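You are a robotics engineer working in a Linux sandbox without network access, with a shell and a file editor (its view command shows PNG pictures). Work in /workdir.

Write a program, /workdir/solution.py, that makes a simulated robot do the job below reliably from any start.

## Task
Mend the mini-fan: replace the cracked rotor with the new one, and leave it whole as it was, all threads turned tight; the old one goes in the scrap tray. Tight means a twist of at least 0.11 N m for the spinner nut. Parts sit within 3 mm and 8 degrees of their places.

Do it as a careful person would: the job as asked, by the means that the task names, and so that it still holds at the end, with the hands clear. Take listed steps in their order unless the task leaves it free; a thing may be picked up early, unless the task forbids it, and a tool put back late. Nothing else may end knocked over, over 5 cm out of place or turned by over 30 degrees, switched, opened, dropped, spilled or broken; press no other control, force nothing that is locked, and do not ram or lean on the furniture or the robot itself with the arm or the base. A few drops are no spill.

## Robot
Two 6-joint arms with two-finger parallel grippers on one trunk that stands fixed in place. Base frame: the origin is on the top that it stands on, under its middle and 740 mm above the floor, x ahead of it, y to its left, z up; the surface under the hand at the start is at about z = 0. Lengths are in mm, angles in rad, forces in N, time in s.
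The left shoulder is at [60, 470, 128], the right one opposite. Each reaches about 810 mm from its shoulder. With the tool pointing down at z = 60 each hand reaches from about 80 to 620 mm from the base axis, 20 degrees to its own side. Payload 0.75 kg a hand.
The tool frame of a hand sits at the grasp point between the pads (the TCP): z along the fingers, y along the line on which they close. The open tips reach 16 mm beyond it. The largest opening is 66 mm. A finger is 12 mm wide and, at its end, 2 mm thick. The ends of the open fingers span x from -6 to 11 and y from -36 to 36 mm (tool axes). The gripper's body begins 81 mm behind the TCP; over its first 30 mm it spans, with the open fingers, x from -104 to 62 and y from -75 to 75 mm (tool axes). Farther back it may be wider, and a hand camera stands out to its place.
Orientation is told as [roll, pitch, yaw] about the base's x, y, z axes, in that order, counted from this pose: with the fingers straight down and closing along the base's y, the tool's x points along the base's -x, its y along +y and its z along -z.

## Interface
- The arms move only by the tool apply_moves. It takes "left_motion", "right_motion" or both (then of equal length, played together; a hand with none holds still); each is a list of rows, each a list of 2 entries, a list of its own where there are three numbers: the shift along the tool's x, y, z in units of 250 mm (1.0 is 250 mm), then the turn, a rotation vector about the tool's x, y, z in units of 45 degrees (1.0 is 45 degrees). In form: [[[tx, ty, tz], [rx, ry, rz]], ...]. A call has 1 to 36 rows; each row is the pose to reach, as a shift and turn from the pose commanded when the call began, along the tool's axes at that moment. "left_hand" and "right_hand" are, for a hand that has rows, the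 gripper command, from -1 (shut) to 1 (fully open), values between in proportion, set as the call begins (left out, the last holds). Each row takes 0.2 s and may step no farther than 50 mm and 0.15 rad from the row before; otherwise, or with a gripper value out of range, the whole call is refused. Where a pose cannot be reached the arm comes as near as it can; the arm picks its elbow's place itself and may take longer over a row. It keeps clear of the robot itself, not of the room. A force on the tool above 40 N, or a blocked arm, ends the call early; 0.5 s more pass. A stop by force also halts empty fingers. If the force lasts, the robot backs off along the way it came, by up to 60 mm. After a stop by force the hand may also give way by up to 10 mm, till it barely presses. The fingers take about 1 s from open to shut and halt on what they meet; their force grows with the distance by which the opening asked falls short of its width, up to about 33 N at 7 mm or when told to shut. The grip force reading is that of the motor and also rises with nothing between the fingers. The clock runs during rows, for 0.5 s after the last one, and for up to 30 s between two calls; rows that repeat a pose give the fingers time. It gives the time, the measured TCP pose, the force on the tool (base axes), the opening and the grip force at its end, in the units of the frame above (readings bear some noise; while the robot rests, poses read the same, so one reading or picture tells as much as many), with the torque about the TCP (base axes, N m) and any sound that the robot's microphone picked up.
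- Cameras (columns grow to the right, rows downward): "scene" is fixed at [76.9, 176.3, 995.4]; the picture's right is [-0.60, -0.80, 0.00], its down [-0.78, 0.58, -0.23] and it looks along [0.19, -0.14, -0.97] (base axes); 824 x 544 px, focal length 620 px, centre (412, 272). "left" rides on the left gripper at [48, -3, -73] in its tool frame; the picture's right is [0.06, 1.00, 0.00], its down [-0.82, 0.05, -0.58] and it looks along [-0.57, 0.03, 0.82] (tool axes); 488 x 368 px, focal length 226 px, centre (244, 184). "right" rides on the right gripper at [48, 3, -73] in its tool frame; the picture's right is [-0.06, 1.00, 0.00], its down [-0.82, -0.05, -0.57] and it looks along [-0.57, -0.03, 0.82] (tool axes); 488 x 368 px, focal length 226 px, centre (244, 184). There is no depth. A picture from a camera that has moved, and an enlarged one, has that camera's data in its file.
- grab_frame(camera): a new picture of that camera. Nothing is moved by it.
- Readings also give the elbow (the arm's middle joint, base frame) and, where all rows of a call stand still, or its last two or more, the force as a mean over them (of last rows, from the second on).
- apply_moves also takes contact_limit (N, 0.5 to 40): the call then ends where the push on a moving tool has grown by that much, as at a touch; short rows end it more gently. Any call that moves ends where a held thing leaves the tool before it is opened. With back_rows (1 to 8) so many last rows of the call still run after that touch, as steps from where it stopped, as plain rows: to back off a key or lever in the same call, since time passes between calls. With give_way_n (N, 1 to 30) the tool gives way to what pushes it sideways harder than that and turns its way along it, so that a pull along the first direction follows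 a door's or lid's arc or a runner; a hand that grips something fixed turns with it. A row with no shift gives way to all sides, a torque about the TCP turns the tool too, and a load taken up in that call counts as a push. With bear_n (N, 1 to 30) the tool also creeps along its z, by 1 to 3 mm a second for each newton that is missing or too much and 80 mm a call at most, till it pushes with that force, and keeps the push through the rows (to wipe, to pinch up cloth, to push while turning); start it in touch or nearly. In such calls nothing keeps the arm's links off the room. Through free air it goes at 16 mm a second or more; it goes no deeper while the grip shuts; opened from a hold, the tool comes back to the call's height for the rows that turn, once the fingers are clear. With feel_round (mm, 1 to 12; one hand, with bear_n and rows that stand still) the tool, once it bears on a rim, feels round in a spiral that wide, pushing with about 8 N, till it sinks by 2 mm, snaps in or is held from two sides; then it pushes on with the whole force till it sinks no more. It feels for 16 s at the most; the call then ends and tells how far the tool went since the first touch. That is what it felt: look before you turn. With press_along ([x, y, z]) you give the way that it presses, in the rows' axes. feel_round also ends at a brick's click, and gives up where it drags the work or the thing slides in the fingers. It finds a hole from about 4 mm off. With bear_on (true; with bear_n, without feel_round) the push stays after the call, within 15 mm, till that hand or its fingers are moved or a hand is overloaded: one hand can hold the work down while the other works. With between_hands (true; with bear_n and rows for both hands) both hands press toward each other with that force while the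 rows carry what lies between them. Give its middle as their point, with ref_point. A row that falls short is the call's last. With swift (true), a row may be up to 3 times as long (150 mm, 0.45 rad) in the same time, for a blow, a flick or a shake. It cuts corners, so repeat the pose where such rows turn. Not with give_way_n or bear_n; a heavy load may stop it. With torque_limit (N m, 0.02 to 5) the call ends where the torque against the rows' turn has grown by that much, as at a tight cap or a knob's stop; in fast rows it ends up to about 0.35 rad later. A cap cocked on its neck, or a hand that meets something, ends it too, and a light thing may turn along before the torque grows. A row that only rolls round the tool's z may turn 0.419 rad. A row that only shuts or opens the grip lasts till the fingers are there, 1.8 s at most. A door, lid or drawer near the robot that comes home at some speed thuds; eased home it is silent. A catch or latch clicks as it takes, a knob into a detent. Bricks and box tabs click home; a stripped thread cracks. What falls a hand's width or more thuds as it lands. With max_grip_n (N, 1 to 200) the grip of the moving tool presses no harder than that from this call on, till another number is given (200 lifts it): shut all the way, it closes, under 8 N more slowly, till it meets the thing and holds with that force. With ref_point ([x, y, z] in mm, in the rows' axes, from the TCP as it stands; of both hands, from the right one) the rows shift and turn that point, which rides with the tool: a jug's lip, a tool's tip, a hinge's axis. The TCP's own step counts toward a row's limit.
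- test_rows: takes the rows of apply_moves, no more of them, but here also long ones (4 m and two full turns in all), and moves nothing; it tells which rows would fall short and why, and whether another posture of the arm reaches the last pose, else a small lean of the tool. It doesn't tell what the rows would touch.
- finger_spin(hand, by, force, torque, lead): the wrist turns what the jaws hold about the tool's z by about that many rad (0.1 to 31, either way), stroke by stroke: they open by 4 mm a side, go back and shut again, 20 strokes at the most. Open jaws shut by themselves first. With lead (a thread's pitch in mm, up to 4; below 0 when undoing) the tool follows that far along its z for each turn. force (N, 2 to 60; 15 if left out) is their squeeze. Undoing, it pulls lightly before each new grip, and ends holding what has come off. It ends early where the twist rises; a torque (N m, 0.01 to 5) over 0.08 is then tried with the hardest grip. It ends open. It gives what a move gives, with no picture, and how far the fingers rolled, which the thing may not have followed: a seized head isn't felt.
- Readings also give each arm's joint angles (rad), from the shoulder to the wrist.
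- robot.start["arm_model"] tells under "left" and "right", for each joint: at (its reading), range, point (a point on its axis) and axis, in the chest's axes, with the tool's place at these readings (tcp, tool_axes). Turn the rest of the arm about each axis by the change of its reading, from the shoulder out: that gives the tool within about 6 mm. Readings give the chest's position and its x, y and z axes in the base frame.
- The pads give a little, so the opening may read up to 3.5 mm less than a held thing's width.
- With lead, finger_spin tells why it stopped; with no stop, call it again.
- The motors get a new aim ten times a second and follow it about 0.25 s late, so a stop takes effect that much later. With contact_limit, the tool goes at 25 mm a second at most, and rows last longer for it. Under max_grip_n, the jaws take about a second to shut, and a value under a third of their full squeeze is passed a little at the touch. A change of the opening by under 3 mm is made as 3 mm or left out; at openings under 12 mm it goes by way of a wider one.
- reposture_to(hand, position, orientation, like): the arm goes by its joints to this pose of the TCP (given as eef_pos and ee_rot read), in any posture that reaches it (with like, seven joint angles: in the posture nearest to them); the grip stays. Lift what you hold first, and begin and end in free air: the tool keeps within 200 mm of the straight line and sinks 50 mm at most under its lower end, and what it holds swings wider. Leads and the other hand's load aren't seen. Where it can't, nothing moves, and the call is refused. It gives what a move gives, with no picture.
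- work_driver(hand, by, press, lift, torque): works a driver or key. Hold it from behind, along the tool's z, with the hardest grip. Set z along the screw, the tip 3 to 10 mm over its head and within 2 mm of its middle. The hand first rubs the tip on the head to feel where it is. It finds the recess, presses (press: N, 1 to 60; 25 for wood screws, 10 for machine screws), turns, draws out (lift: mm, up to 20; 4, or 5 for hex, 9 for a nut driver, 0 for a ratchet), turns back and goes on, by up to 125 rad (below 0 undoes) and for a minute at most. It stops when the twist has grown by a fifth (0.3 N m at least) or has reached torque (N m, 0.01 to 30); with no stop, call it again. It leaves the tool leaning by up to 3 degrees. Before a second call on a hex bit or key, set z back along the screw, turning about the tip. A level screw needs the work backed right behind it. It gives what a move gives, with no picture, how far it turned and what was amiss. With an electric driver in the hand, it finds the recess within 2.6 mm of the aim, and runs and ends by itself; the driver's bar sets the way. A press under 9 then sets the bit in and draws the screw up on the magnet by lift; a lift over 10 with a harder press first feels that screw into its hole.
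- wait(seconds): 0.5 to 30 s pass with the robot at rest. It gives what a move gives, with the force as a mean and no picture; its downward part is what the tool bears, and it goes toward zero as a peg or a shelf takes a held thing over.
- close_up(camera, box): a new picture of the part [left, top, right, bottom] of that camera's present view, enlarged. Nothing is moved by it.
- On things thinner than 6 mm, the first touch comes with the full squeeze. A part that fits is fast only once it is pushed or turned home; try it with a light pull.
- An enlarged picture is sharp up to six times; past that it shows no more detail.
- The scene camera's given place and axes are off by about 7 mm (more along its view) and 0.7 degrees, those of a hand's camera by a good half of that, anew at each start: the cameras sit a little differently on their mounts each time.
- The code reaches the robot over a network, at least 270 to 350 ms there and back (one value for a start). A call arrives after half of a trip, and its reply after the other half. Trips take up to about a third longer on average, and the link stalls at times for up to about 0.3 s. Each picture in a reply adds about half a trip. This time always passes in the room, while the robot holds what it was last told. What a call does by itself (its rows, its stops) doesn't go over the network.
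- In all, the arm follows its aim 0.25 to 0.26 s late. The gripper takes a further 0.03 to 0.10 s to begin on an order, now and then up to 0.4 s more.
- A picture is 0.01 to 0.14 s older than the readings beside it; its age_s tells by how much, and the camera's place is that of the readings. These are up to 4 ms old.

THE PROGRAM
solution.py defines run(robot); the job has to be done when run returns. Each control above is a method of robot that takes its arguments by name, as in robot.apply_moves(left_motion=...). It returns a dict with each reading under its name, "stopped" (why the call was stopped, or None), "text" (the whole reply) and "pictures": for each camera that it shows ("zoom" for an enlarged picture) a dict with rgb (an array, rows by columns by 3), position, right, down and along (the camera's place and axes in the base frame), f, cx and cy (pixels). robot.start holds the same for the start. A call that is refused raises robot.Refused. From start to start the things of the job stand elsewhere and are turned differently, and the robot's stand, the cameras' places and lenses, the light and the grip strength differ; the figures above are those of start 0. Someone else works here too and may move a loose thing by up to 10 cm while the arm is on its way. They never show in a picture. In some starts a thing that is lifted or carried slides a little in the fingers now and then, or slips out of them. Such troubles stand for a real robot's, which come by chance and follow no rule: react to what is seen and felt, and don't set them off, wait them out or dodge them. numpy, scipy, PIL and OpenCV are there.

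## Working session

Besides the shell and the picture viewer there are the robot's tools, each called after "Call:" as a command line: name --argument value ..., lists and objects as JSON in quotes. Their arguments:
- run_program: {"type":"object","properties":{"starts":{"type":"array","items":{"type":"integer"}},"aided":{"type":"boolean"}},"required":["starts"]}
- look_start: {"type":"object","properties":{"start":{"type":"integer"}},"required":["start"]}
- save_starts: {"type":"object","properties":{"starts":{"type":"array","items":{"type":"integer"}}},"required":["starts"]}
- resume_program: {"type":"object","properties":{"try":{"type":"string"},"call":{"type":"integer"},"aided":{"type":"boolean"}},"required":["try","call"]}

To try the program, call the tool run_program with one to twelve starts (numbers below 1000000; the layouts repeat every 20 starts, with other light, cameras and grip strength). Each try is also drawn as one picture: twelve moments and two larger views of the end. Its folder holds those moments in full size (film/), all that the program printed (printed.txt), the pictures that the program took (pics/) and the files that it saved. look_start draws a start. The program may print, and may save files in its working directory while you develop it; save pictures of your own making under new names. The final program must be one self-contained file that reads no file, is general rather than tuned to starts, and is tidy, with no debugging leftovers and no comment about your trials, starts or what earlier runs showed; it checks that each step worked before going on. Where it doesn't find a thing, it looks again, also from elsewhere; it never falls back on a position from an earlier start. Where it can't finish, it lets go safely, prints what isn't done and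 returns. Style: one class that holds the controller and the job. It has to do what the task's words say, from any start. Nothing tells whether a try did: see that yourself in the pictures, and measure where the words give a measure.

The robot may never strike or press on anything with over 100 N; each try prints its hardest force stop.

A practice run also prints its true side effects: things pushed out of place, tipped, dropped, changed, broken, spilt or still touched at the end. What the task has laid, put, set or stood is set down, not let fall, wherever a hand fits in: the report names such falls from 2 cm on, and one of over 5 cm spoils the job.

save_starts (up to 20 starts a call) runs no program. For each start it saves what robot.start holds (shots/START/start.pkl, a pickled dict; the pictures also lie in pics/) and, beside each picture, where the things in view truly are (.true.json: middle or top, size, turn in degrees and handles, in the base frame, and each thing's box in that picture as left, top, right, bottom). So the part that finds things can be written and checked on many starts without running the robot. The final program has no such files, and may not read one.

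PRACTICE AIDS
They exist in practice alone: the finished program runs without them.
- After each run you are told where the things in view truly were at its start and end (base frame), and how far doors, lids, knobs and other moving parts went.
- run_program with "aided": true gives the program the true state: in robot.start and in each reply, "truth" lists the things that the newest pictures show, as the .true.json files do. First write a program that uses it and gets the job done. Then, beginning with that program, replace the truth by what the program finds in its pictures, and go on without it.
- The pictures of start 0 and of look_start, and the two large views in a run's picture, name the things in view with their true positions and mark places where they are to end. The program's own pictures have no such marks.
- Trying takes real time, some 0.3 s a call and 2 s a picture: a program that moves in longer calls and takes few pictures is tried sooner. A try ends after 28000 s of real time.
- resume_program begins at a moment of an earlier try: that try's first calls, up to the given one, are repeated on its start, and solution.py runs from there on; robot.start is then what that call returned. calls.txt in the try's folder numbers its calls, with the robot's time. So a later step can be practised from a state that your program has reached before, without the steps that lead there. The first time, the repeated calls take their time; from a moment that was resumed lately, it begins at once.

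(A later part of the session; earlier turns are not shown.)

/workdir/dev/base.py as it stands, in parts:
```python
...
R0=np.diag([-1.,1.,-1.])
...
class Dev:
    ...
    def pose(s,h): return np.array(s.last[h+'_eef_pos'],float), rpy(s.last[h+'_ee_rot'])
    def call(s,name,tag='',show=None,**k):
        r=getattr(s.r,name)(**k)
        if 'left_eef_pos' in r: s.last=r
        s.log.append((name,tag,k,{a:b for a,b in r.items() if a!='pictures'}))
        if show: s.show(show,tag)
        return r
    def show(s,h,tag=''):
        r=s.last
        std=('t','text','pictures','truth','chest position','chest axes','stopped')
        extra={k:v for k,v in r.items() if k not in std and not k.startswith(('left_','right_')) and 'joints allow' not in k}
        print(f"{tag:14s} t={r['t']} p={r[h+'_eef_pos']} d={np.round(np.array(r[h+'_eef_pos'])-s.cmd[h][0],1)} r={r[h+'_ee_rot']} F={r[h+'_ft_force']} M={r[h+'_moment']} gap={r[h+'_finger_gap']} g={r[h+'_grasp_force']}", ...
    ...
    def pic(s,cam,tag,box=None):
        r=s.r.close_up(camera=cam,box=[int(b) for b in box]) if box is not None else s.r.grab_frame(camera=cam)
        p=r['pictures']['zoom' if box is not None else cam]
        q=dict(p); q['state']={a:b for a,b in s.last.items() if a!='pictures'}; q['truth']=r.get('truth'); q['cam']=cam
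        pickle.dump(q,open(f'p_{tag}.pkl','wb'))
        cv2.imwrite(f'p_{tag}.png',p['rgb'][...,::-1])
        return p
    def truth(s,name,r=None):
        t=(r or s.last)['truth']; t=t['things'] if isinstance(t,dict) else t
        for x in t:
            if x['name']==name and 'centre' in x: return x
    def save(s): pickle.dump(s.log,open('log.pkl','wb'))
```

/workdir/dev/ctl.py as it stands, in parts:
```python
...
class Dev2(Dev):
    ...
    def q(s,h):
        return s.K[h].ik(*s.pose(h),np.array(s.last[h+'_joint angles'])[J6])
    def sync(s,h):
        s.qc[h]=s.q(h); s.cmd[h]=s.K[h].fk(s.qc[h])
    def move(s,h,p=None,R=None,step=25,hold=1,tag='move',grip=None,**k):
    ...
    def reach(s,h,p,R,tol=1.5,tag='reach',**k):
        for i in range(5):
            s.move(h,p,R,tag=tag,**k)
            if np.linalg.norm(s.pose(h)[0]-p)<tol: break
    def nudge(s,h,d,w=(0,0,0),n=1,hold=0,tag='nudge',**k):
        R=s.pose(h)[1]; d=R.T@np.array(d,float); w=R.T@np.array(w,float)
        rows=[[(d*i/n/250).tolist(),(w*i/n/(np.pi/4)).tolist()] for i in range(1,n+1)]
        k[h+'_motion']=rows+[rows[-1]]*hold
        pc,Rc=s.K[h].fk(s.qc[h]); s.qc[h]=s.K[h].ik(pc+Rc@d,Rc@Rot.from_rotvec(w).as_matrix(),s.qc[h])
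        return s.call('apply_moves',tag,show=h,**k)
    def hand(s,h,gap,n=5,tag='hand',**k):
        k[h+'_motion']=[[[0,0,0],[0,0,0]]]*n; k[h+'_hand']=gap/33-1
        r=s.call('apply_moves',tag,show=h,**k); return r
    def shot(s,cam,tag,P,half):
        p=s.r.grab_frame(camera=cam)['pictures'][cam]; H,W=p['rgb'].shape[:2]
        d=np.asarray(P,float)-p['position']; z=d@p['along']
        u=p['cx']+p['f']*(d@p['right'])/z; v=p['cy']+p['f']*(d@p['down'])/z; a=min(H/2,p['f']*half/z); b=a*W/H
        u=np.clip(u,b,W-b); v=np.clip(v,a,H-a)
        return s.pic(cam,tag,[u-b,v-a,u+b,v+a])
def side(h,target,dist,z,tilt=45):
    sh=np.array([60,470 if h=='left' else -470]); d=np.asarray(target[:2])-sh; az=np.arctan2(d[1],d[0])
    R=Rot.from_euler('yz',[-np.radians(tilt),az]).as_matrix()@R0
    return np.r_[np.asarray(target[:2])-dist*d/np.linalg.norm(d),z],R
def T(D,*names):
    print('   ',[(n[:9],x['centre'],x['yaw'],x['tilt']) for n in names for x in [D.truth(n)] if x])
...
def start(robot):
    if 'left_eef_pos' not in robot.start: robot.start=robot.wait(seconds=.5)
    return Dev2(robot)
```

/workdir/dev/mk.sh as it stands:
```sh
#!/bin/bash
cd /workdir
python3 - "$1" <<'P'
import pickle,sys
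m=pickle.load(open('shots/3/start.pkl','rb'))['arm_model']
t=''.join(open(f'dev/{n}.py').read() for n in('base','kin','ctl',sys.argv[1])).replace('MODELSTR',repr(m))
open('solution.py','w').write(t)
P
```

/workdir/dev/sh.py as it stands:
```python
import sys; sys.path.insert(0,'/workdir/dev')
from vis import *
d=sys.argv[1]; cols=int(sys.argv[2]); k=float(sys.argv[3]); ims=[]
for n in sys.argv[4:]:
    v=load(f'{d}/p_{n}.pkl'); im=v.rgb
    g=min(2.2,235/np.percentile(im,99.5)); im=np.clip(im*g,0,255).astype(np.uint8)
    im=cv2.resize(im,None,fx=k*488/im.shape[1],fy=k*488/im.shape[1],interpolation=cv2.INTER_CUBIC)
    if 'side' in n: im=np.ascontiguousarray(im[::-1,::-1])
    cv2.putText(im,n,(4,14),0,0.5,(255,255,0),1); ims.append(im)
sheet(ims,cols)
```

```bash
cd /workdir; grep -v '^\(left_\|right_\|chest\)' runs/011_start3/printed.txt | cut -c1-420 | head -12
```

```text
reach          t=71.0 p=[354.0, 42.3, 150.9] d=[-1.   2.3  0.9] r=[0.009, 0.005, -0.011] F=[-0.9, 0.8, -2.2] M=[-0.04, -0.06, 0.05] gap=65.5 g=0.1  {'stops so far': '1, the hardest at 42 N'}
hand           t=73.3 p=[354.6, 41.6, 151.8] d=[-0.4  1.6  1.8] r=[0.005, 0.003, -0.011] F=[3.1, -5.1, 0.8] M=[0.1, 0.06, 0.0] gap=41.4 g=0.0  {'stops so far': '1, the hardest at 42 N'}
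reach          t=75.5 p=[356.8, 39.4, 116.7] d=[ 1.8 -0.6  6.7] r=[-0.014, -0.01, 0.0] F=[2.5, -2.8, 1.5] M=[0.08, 0.03, 0.0] gap=41.4 g=0.1  {'stops so far': '1, the hardest at 42 N'}
reach          t=76.8 p=[355.6, 41.4, 116.3] d=[0.6 1.4 6.3] r=[-0.004, -0.003, 0.007] F=[-0.1, 1.3, 0.4] M=[0.04, 0.0, 0.0] gap=41.4 g=0.0  {'stops so far': '1, the hardest at 42 N'}
reach          t=78.0 p=[356.1, 40.7, 114.3] d=[1.1 0.7 4.3] r=[-0.003, -0.003, -0.005] F=[-1.9, 2.4, 0.3] M=[0.11, 0.04, 0.02] gap=41.4 g=0.1  {'stops so far': '1, the hardest at 42 N'}
reach          t=79.2 p=[357.1, 38.9, 113.9] d=[ 2.1 -1.1  3.9] r=[-0.012, -0.008, 0.002] F=[0.6, -0.9, 1.5] M=[0.08, 0.08, 0.0] gap=41.4 g=0.0  {'stops so far': '1, the hardest at 42 N'}
reach          t=80.5 p=[354.9, 41.8, 108.9] d=[-0.1  1.8 -1.1] r=[0.002, 0.0, 0.009] F=[0.5, -0.7, 0.8] M=[-0.01, 0.03, 0.02] gap=41.4 g=0.1  {'stops so far': '1, the hardest at 42 N'}
hand           t=83.2 p=[353.3, 39.5, 108.9] d=[-1.7 -0.5 -1.1] r=[-0.002, 0.0, 0.007] F=[0.2, -0.5, 1.1] M=[-0.07, 0.02, 0.04] gap=28.8 g=32.8  {'stops so far': '1, the hardest at 42 N'}
    [('spinner n', [352.0, 43.0, 105.0], -88.0, 0), ('mini-fan', [352.0, 43.0, 57.0], -88.0, 0)]
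               t=155.8 p=[352.5, 40.6, 111.4] d=[-2.5  0.6  1.4] r=[0.012, -0.015, 1.007] F=[1.4, -1.1, 0.8] M=[0.04, -0.01, 0.0] gap=65.9 g=0.0  {'stops so far': '1, the hardest at 42 N', 'fingers rolled': -6.283, 'strokes': 7}
    [('spinner n', [350.0, 44.0, 106.0], -85.0, 1), ('mini-fan', [349.0, 44.0, 58.0], -87.0, 1), ('cracked r', [353.0, 44.0, 76.0], -87.0, 1)]
t: 155.8
```

```bash
cd /workdir; sed -i "s/std=('t',/std=('stops so far','t',/" dev/base.py; sed -i "s/and 'joints allow' not in k}/and 'joints allow' not in k and not k.startswith('stopped in')}/" dev/base.py; cat >> dev/ctl.py <<'E'
def roll(D,h,a,per=0.4,dz=0,hold=1,tag='roll',**k):
    n=int(np.ceil(abs(a)/per))
    rows=[[[0,0,dz*i/n/250],[0,0,a*i/n/(np.pi/4)]] for i in range(1,n+1)]
    k[h+'_motion']=rows+[rows[-1]]*hold
    r=D.call('apply_moves',tag,**k)
    D.qc[h][5]=D.q(h)[5]
    print(f"{tag} {a:.2f} p={r[h+'_eef_pos']} r={r[h+'_ee_rot']} q6={r[h+'_joint angles'][6]} F={r[h+'_ft_force']} Mz={r[h+'_moment'][2]} gap={r[h+'_finger_gap']}",r['stopped'] or '',r.get('heard',''))
    return r
E
cat > dev/e9.py <<'E'
def run(robot):
    D=start(robot); h='left'; fan=np.array([354,42,0.]); D.show=lambda *a:None
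    D.hand('right',50); p,R=D.pose('right'); D.move('right',p-R[:,2]*50,R); D.move('right',*side('right',fan,190,150))
    D.reach(h,fan+[1,-2,150],R0,tol=4)
    D.hand(h,42); D.reach(h,fan+[1,-2,110],R0,step=8,tol=2)
    D.hand(h,0); T(D,'spinner nut','mini-fan'); D.shot('right','side0',fan+[0,0,105],30)
    for i in range(4):
        roll(D,h,-0.05); T(D,'spinner nut','mini-fan')
    roll(D,h,-1.5); T(D,'spinner nut','mini-fan')
    for i in range(3):
        D.hand(h,42); roll(D,h,4.7); D.hand(h,0); roll(D,h,-4.7); T(D,'spinner nut','mini-fan')
    D.save()
E
dev/mk.sh e9
```

```text
(no output)
```

Call:
resume_program --try "runs/010_start3" --call 56 --aided true

```text
start 3: the program ran to its end; ended at 129 s after 29 calls; force stops 0; side effects: fan nut is still touched; picture: runs/012_start3/film.png
truly, at the start (base frame, mm): new rotor middle [399.0, 274.0, 20.0], turned 93.0 degrees; brass collar middle [355.0, 40.0, 92.0], turned -90.0 degrees; spinner nut middle [355.0, 40.0, 104.0], turned -90.0 degrees; fan guard middle [355.0, 40.0, 110.0], turned -90.0 degrees; cracked rotor middle [358.0, 40.0, 76.0], turned -90.0 degrees; scrap tray top [355.0, -225.0, 12.0], turned -90.0 degrees; scrap tray middle [355.0, -225.0, 22.0], turned -90.0 degrees; mini-fan middle [355.0, 40.0, 57.0], turned -90.0 degrees; brown project board middle [355.0, 30.0, 11.0], turned -90.0 degrees; leaflet middle [615.0, 30.0, 133.0], turned -90.0 degrees
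truly, at the end (base frame, mm): new rotor middle [399.0, 274.0, 20.0], turned 93.0 degrees; brass collar middle [353.0, 46.0, 93.0], turned -71.0 degrees; spinner nut middle [354.0, 46.0, 108.0], turned 99.0 degrees; fan guard middle [116.0, 232.0, 21.0], turned -87.0 degrees; cracked rotor middle [356.0, 47.0, 77.0], turned -71.0 degrees; scrap tray top [355.0, -225.0, 12.0], turned -90.0 degrees; mini-fan middle [353.0, 45.0, 58.0], turned -71.0 degrees; brown project board middle [355.0, 30.0, 11.0], turned -90.0 degrees; scrap tray middle [355.0, -225.0, 22.0], turned -90.0 degrees; leaflet middle [615.0, 30.0, 133.0], turned -90.0 degrees
    [('spinner n', [353.0, 44.0, 105.0], -88.0, 1), ('mini-fan', [354.0, 43.0, 58.0], -88.0, 1)]
roll -0.05 p=[355.7, 40.2, 109.9] r=[-0.002, 0.004, 0.042] q6=1.007 F=[-1.4, 2.6, 1.5] Mz=-0.21 gap=28.8  
    [('spinner n', [354.0, 44.0, 105.0], -86.0, 1), ('mini-fan', [354.0, 43.0, 58.0], -87.0, 1)]
roll -0.05 p=[357.2, 41.4, 109.7] r=[0.0, 0.002, 0.098] q6=1.061 F=[0.4, 2.6, -0.3] Mz=-0.11 gap=28.8  
    [('spinner n', [356.0, 45.0, 105.0], -83.0, 1), ('mini-fan', [356.0, 45.0, 58.0], -84.0, 1)]
roll -0.05 p=[358.4, 42.7, 109.8] r=[0.004, -0.002, 0.147] q6=1.108 F=[1.7, 2.9, 2.5] Mz=-0.14 gap=28.8  
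    [('spinner n', [357.0, 46.0, 105.0], -80.0, 0), ('mini-fan', [357.0, 46.0, 57.0], -82.0, 0)]
roll -0.05 p=[358.8, 42.3, 109.3] r=[-0.001, -0.003, 0.192] q6=1.152 F=[4.7, -3.0, 10.0] Mz=-0.21 gap=28.8  
    [('spinner n', [358.0, 46.0, 104.0], -78.0, 0), ('mini-fan', [358.0, 46.0, 57.0], -81.0, 0)]
roll -1.50 p=[357.3, 40.9, 109.9] r=[0.0, 0.002, 1.703] q6=2.667 F=[-2.6, 4.7, 1.1] Mz=-0.04 gap=29.2  
    [('spinner n', [356.0, 44.0, 106.0], 7.0, 1), ('mini-fan', [355.0, 44.0, 58.0], -75.0, 1)]
roll 4.70 p=[355.4, 40.7, 106.6] r=[-0.005, -0.007, -2.988] q6=-2.023 F=[1.6, -2.1, 1.0] Mz=0.04 gap=42.1  
roll -4.70 p=[355.8, 40.2, 106.3] r=[0.005, -0.002, 1.697] q6=2.662 F=[0.7, -1.4, 2.8] Mz=-0.05 gap=27.7  
    [('spinner n', [355.0, 44.0, 106.0], -80.0, 1), ('mini-fan', [354.0, 44.0, 58.0], -75.0, 1)]
roll 4.70 p=[355.5, 40.4, 105.3] r=[-0.003, -0.007, -2.992] q6=-2.025 F=[0.6, -1.2, -0.5] Mz=0.02 gap=41.8  
roll -4.70 p=[353.9, 37.8, 105.8] r=[0.006, 0.002, 1.697] q6=2.665 F=[0.7, -3.5, 3.4] Mz=-0.06 gap=28.8  
    [('spinner n', [353.0, 43.0, 106.0], -173.0, 0), ('mini-fan', [353.0, 43.0, 57.0], -73.0, 0)]
roll 4.70 p=[354.6, 41.4, 104.8] r=[-0.01, -0.01, -2.988] q6=-2.023 F=[-0.6, 0.2, 0.4] Mz=-0.01 gap=41.8  
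roll -4.70 p=[354.8, 40.0, 104.8] r=[0.005, -0.005, 1.698] q6=2.667 F=[0.2, -0.2, 0.7] Mz=-0.06 gap=27.7  
    [('spinner n', [354.0, 46.0, 108.0], 99.0, 1), ('mini-fan', [353.0, 45.0, 58.0], -71.0, 1)]
```

```bash
cd /workdir; tail -1 runs/012_start3/calls.txt; cat > dev/e10.py <<'E'
def run(robot):
    D=start(robot); h='left'; fan=np.array([354,42,0.]); D.show=lambda *a:None
    for i in range(8):
        D.hand(h,40,n=1); roll(D,h,4.7); 
        D.nudge(h,[0,0,1.5]); D.hand(h,0,n=1)
        for j in range(2):
            roll(D,h,-2.35); T(D,'spinner nut','mini-fan')
        if D.truth('spinner nut')['centre'][2]-D.truth('mini-fan')['centre'][2]>56: break
    D.shot('right','side0',fan+[0,0,105],30)
    D.save()
E
dev/mk.sh e10
```

```text
85 128.5 s apply_moves
```

Call:
resume_program --try "runs/012_start3" --call 85 --aided true

```text
start 3: the program ran to its end; ended at 199 s after 38 calls; force stops 0; side effects: fan nut is still touched; picture: runs/013_start3/film.png
truly, at the start (base frame, mm): new rotor middle [399.0, 274.0, 20.0], turned 93.0 degrees; brass collar middle [355.0, 40.0, 92.0], turned -90.0 degrees; spinner nut middle [355.0, 40.0, 104.0], turned -90.0 degrees; fan guard middle [355.0, 40.0, 110.0], turned -90.0 degrees; cracked rotor middle [358.0, 40.0, 76.0], turned -90.0 degrees; scrap tray top [355.0, -225.0, 12.0], turned -90.0 degrees; scrap tray middle [355.0, -225.0, 22.0], turned -90.0 degrees; mini-fan middle [355.0, 40.0, 57.0], turned -90.0 degrees; brown project board middle [355.0, 30.0, 11.0], turned -90.0 degrees; leaflet middle [615.0, 30.0, 133.0], turned -90.0 degrees
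truly, at the end (base frame, mm): new rotor middle [399.0, 274.0, 20.0], turned 93.0 degrees; brass collar middle [351.0, 44.0, 92.0], turned -65.0 degrees; spinner nut middle [355.0, 45.0, 115.0], turned -95.0 degrees; fan guard middle [116.0, 232.0, 21.0], turned -87.0 degrees; cracked rotor middle [354.0, 45.0, 76.0], turned -65.0 degrees; scrap tray top [355.0, -225.0, 12.0], turned -90.0 degrees; mini-fan middle [351.0, 44.0, 57.0], turned -65.0 degrees; brown project board middle [355.0, 30.0, 11.0], turned -90.0 degrees; scrap tray middle [355.0, -225.0, 22.0], turned -90.0 degrees; leaflet middle [615.0, 30.0, 133.0], turned -90.0 degrees
 0.9] Mz=0.0 gap=40.3  
roll -2.35 p=[351.5, 38.8, 106.4] r=[-0.007, 0.016, -0.651] q6=0.319 F=[-2.7, 0.9, -0.6] Mz=-0.04 gap=28.1  
    [('spinner n', [352.0, 41.0, 109.0], 137.0, 1), ('mini-fan', [351.0, 41.0, 58.0], -66.0, 1)]
roll -2.35 p=[355.4, 39.8, 106.0] r=[0.005, -0.005, 1.703] q6=2.67 F=[2.7, -4.7, 0.5] Mz=-0.04 gap=27.7  
    [('spinner n', [355.0, 46.0, 109.0], -84.0, 1), ('mini-fan', [354.0, 46.0, 58.0], -71.0, 1)]
roll 4.70 p=[354.4, 40.6, 108.0] r=[-0.01, -0.012, -2.986] q6=-2.021 F=[-3.4, 4.6, -0.8] Mz=0.01 gap=39.6  
roll -2.35 p=[353.0, 39.2, 108.9] r=[-0.005, 0.014, -0.654] q6=0.312 F=[-2.9, 2.1, 0.2] Mz=-0.04 gap=28.1  
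    [('spinner n', [354.0, 43.0, 110.0], 46.0, 2), ('mini-fan', [352.0, 42.0, 58.0], -67.0, 2)]
roll -2.35 p=[355.2, 39.4, 108.8] r=[0.005, -0.005, 1.697] q6=2.663 F=[0.9, -3.3, 5.4] Mz=-0.01 gap=27.7  
    [('spinner n', [354.0, 45.0, 110.0], 175.0, 1), ('mini-fan', [353.0, 44.0, 58.0], -69.0, 1)]
roll 4.70 p=[354.2, 40.3, 108.6] r=[-0.011, -0.011, -2.984] q6=-2.018 F=[1.0, 0.0, -0.3] Mz=0.04 gap=40.0  
roll -2.35 p=[352.8, 39.0, 109.6] r=[-0.005, 0.014, -0.653] q6=0.318 F=[-3.0, 2.1, 0.3] Mz=-0.05 gap=28.8  
    [('spinner n', [353.0, 42.0, 111.0], -50.0, 1), ('mini-fan', [352.0, 42.0, 58.0], -64.0, 1)]
roll -2.35 p=[355.1, 39.8, 109.7] r=[0.007, -0.007, 1.702] q6=2.669 F=[0.1, -0.3, 0.7] Mz=-0.02 gap=28.8  
    [('spinner n', [354.0, 45.0, 111.0], 87.0, 2), ('mini-fan', [353.0, 44.0, 58.0], -66.0, 2)]
roll 4.70 p=[355.0, 40.4, 108.4] r=[-0.008, -0.01, -2.991] q6=-2.025 F=[0.0, -0.5, 1.3] Mz=-0.01 gap=40.0  
roll -2.35 p=[351.8, 39.9, 109.5] r=[-0.002, 0.021, -0.653] q6=0.318 F=[-4.0, 2.7, -0.9] Mz=0.01 gap=27.7  
    [('spinner n', [354.0, 42.0, 112.0], -140.0, 2), ('mini-fan', [352.0, 42.0, 59.0], -63.0, 2)]
roll -2.35 p=[354.2, 40.7, 109.7] r=[0.011, -0.013, 1.705] q6=2.674 F=[-1.0, 0.7, -0.1] Mz=-0.05 gap=27.7  
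    [('spinner n', [353.0, 47.0, 112.0], -6.0, 7), ('mini-fan', [353.0, 48.0, 57.0], -69.0, 0)]
roll 4.70 p=[355.3, 40.8, 110.2] r=[-0.012, -0.009, -2.991] q6=-2.026 F=[1.1, -1.2, -0.5] Mz=-0.01 gap=39.6  
roll -2.35 p=[353.0, 40.8, 110.9] r=[0.003, 0.021, -0.653] q6=0.316 F=[-3.3, 4.0, -0.2] Mz=-0.02 gap=28.8  
    [('spinner n', [354.0, 44.0, 112.0], 129.0, 8), ('mini-fan', [352.0, 45.0, 58.0], -66.0, 1)]
roll -2.35 p=[355.4, 39.5, 113.2] r=[0.011, -0.005, 1.7] q6=2.667 F=[1.7, -1.2, 0.8] Mz=-0.04 gap=28.8  
    [('spinner n', [355.0, 45.0, 115.0], -95.0, 7), ('mini-fan', [351.0, 44.0, 57.0], -65.0, 0)]
```

```bash
cd /workdir; head -8 runs/013_start3/printed.txt | grep spinner; tail -1 runs/013_start3/calls.txt; cat >> dev/ctl.py <<'E'
def setdown(D,h,xy,z,gap,R=R0):
    D.move(h,[xy[0],xy[1],150],R,step=40); D.move(h,[xy[0],xy[1],z+15],R,step=30)
    r=D.nudge(h,[0,0,-35],n=12,contact_limit=4); print('   touch',r[h+'_eef_pos'],r[h+'_ft_force'],r['stopped']); D.sync(h)
    D.hand(h,gap,n=2); p=D.pose(h)[0]; D.move(h,p+[0,0,30],R)
E
cat > dev/e11.py <<'E'
def run(robot):
    D=start(robot); h='left'; fan=np.array([351,44,0.]); D.show=lambda *a:None
    p,R=D.pose(h); D.move(h,p+[0,0,30],R); D.move(h,p+[0,0,35],R0); D.pic(h,'heldnut'); D.shot(h,'heldnutz',D.pose(h)[0]-[0,0,10],25)
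    D.shot('right','side_shaft',fan+[0,0,110],25)
    setdown(D,h,[240,150],28,44); T(D,'spinner nut'); D.shot(h,'parknut',[240,150,20],30)
    D.move(h,[240,150,150],R0); D.move(h,fan+[1,-3,150],R0); D.reach(h,fan+[1,-3,135],R0,tol=3); D.pic(h,'col0'); D.shot(h,'col0z',fan+[0,0,92],25)
    D.hand(h,40,n=2);D.reach(h,fan+[1,-3,101],R0,step=8); D.hand(h,0,n=2); print(D.last[h+'_finger_gap']); T(D,'brass collar','mini-fan')
    D.move(h,fan+[1,-3,135],R0,step=8); T(D,'brass collar','mini-fan'); D.pic(h,'heldcol'); D.shot(h,'heldcolz',D.pose(h)[0]-[0,0,12],25)
    setdown(D,h,[240,215],20,40); T(D,'brass collar'); D.shot(h,'parkcol',[240,215,12],30)
    D.move(h,[240,215,150],R0); D.move(h,fan+[1,-3,150],R0); D.reach(h,fan+[1,-3,130],R0,tol=3); D.pic(h,'rot0'); D.shot(h,'rot0z',fan+[0,0,88],28)
    D.save()
E
dev/mk.sh e11
```

```text
    [('spinner n', [353.0, 42.0, 108.0], -129.0, 1), ('mini-fan', [352.0, 42.0, 58.0], -67.0, 1)]
    [('spinner n', [354.0, 46.0, 109.0], 1.0, 2), ('mini-fan', [353.0, 45.0, 58.0], -70.0, 2)]
    [('spinner n', [352.0, 41.0, 109.0], 137.0, 1), ('mini-fan', [351.0, 41.0, 58.0], -66.0, 1)]
123 198.7 s close_up
```

Call:
resume_program --try "runs/013_start3" --call 123 --aided true

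```text
start 3: the program ran to its end; ended at 255 s after 43 calls; force stops 0; side effects: none; picture: runs/014_start3/film.png
truly, at the start (base frame, mm): new rotor middle [399.0, 274.0, 20.0], turned 93.0 degrees; brass collar middle [355.0, 40.0, 92.0], turned -90.0 degrees; spinner nut middle [355.0, 40.0, 104.0], turned -90.0 degrees; fan guard middle [355.0, 40.0, 110.0], turned -90.0 degrees; cracked rotor middle [358.0, 40.0, 76.0], turned -90.0 degrees; scrap tray top [355.0, -225.0, 12.0], turned -90.0 degrees; scrap tray middle [355.0, -225.0, 22.0], turned -90.0 degrees; mini-fan middle [355.0, 40.0, 57.0], turned -90.0 degrees; brown project board middle [355.0, 30.0, 11.0], turned -90.0 degrees; leaflet middle [615.0, 30.0, 133.0], turned -90.0 degrees
truly, at the end (base frame, mm): new rotor middle [399.0, 274.0, 20.0], turned 93.0 degrees; brass collar middle [237.0, 217.0, 12.0], turned -63.0 degrees; spinner nut middle [238.0, 155.0, 16.0], turned -175.0 degrees; fan guard middle [116.0, 232.0, 21.0], turned -87.0 degrees; cracked rotor middle [354.0, 45.0, 76.0], turned -65.0 degrees; scrap tray top [355.0, -225.0, 12.0], turned -90.0 degrees; mini-fan middle [351.0, 44.0, 57.0], turned -65.0 degrees; brown project board middle [355.0, 30.0, 11.0], turned -90.0 degrees; scrap tray middle [355.0, -225.0, 22.0], turned -90.0 degrees; leaflet middle [615.0, 30.0, 133.0], turned -90.0 degrees
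   touch [239.6, 151.8, 21.4] [0.6, 0.5, 2.9] stopped in row 9 (left hand): the force on the tool changed by as much as was asked; the commanded pose now lies on the row's line, as far along as the tool got
    [('spinner n', [238.0, 155.0, 16.0], -175.0, 0)]
23.0
    [('brass col', [351.0, 43.0, 92.0], -65.0, 0), ('mini-fan', [351.0, 44.0, 57.0], -65.0, 0)]
    [('brass col', [351.0, 44.0, 123.0], -66.0, 0), ('mini-fan', [351.0, 44.0, 57.0], -65.0, 0)]
   touch [239.3, 215.2, 24.2] [1.5, -1.3, 0.9] stopped in row 5 (left hand): the force on the tool changed by as much as was asked; the commanded pose now lies on the row's line, as far along as the tool got
    [('brass col', [237.0, 217.0, 12.0], -63.0, 0)]
```

```bash
cd /workdir; python3 dev/sh.py runs/014_start3 3 1 heldnutz side_shaft parknut col0z heldcol heldcolz parkcol rot0 rot0z; tail -1 runs/014_start3/calls.txt
```

```text
166 254.3 s close_up
```

View /tmp/v.png

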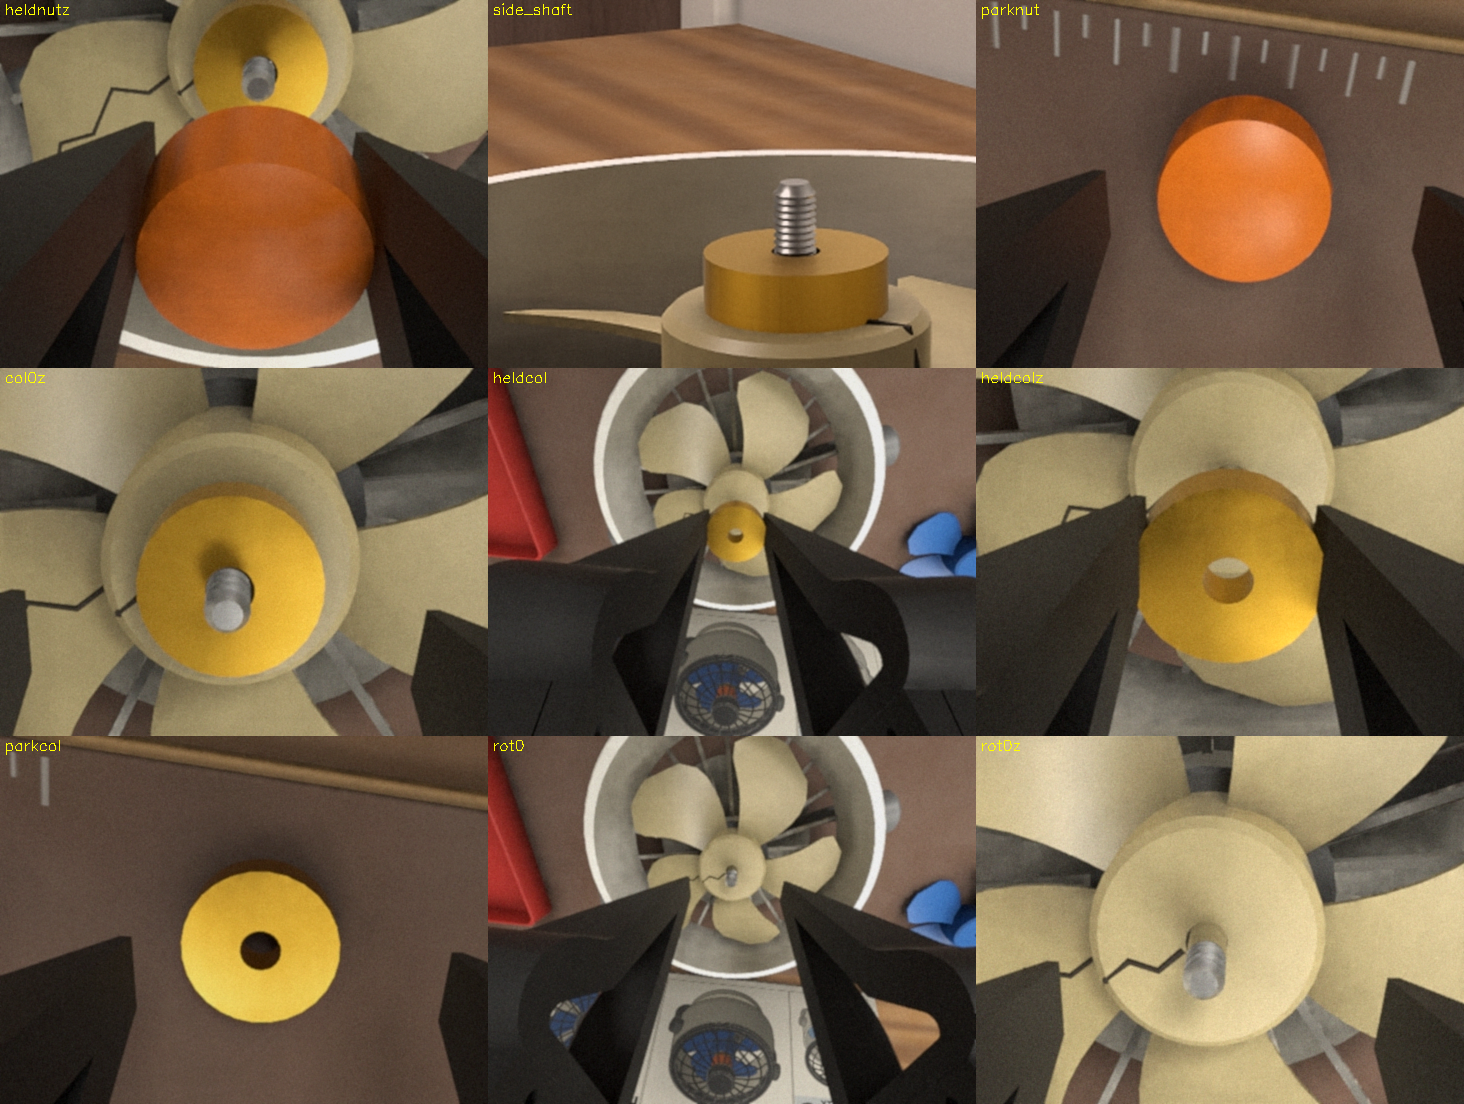

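```bash
cd /workdir; cat > dev/e12.py <<'E'
def run(robot):
    D=start(robot); h='left'; fan=np.array([351,44,0.]); D.show=lambda *a:None
    D.move(h,fan+[1,-3,140],R0);D.hand(h,47,n=2);D.reach(h,fan+[1,-3,110],R0,step=8,tol=2)
    r=D.nudge(h,[0,0,-25],n=10,contact_limit=4); print('   touch',r[h+'_eef_pos'],r[h+'_ft_force'],r['stopped']); D.sync(h)
    D.shot('right','side_a',fan+[0,0,90],30); D.pic(h,'r1')
    D.hand(h,0,n=2); print(D.last[h+'_finger_gap']); T(D,'cracked rotor','mini-fan')
    p=D.pose(h)[0]
    for z in (10,20,30,45,60):
        D.move(h,p+[0,0,z],R0,step=8); T(D,'cracked rotor','mini-fan')
    D.pic(h,'heldrot'); D.shot(h,'heldrotz',D.pose(h)[0]-[0,0,10],30); D.shot('right','side_b',fan+[0,0,125],50)
    setdown(D,h,[130,20+80],30,50); T(D,'cracked rotor'); D.pic(h,'parkrot')
    D.move(h,[130,100,150],R0); D.move(h,fan+[1,-3,150],R0); D.reach(h,fan+[1,-3,135],R0,tol=3); D.pic(h,'sh0'); D.shot(h,'sh0z',fan+[0,0,88],28)
    D.move(h,[399,274,150],R0); D.move(h,[399,274,100],R0); D.pic(h,'new0'); D.reach(h,[399,272,60],R0,tol=3); D.pic(h,'new1'); D.shot(h,'new1z',[399,274,32],28)
    D.save()
E
dev/mk.sh e12
```

```text
(no output)
```

Call:
resume_program --try "runs/014_start3" --call 166 --aided true

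```text
start 3: the program ran to its end; ended at 305 s after 40 calls; force stops 0; side effects: none; picture: runs/015_start3/film.png
truly, at the start (base frame, mm): new rotor middle [399.0, 274.0, 20.0], turned 93.0 degrees; brass collar middle [355.0, 40.0, 92.0], turned -90.0 degrees; spinner nut middle [355.0, 40.0, 104.0], turned -90.0 degrees; fan guard middle [355.0, 40.0, 110.0], turned -90.0 degrees; cracked rotor middle [358.0, 40.0, 76.0], turned -90.0 degrees; scrap tray top [355.0, -225.0, 12.0], turned -90.0 degrees; scrap tray middle [355.0, -225.0, 22.0], turned -90.0 degrees; mini-fan middle [355.0, 40.0, 57.0], turned -90.0 degrees; brown project board middle [355.0, 30.0, 11.0], turned -90.0 degrees; leaflet middle [615.0, 30.0, 133.0], turned -90.0 degrees
truly, at the end (base frame, mm): new rotor middle [399.0, 274.0, 20.0], turned 93.0 degrees; brass collar middle [238.0, 216.0, 12.0], turned -64.0 degrees; spinner nut middle [237.0, 155.0, 16.0], turned 169.0 degrees; fan guard middle [116.0, 232.0, 21.0], turned -87.0 degrees; cracked rotor middle [132.0, 104.0, 15.0], turned -65.0 degrees; scrap tray top [355.0, -225.0, 12.0], turned -90.0 degrees; scrap tray middle [355.0, -225.0, 22.0], turned -90.0 degrees; mini-fan middle [351.0, 44.0, 57.0], turned -65.0 degrees; brown project board middle [355.0, 30.0, 11.0], turned -90.0 degrees; leaflet middle [615.0, 30.0, 133.0], turned -90.0 degrees; teal t-shirt middle [357.0, 623.0, 44.0], its own corners (two of the hem, then the upper outer ends) [[349.0, 717.0, 4.0], [376.0, 613.0, 2.0], [229.0, 704.0, 12.0], [417.0, 692.0, 1.0]], the middle of its top edge [326.0, 513.0, 4.0], 12% lying open
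   touch [353.5, 38.6, 90.7] [0.3, -0.3, 4.3] None
35.6
    [('cracked r', [354.0, 44.0, 75.0], -65.0, 0), ('mini-fan', [351.0, 44.0, 56.0], -65.0, 0)]
    [('cracked r', [353.0, 45.0, 79.0], -65.0, 0), ('mini-fan', [351.0, 44.0, 57.0], -65.0, 1)]
    [('cracked r', [353.0, 45.0, 93.0], -65.0, 1), ('mini-fan', [351.0, 44.0, 57.0], -65.0, 0)]
    [('cracked r', [354.0, 45.0, 103.0], -66.0, 1), ('mini-fan', [351.0, 44.0, 57.0], -65.0, 0)]
    [('cracked r', [353.0, 45.0, 119.0], -66.0, 0), ('mini-fan', [351.0, 44.0, 57.0], -65.0, 0)]
    [('cracked r', [353.0, 46.0, 134.0], -66.0, 0), ('mini-fan', [351.0, 44.0, 57.0], -65.0, 0)]
   touch [131.8, 98.3, 32.8] [0.3, -0.2, 2.8] stopped in row 6 (left hand): the force on the tool changed by as much as was asked; the commanded pose now lies on the row's line, as far along as the tool got
    [('cracked r', [132.0, 104.0, 15.0], -65.0, 6)]
```

```bash
cd /workdir; python3 dev/sh.py runs/015_start3 3 1 side_a heldrot heldrotz side_b sh0 sh0z new0 new1 new1z; tail -1 runs/015_start3/calls.txt
```

```text
206 304.9 s close_up
```

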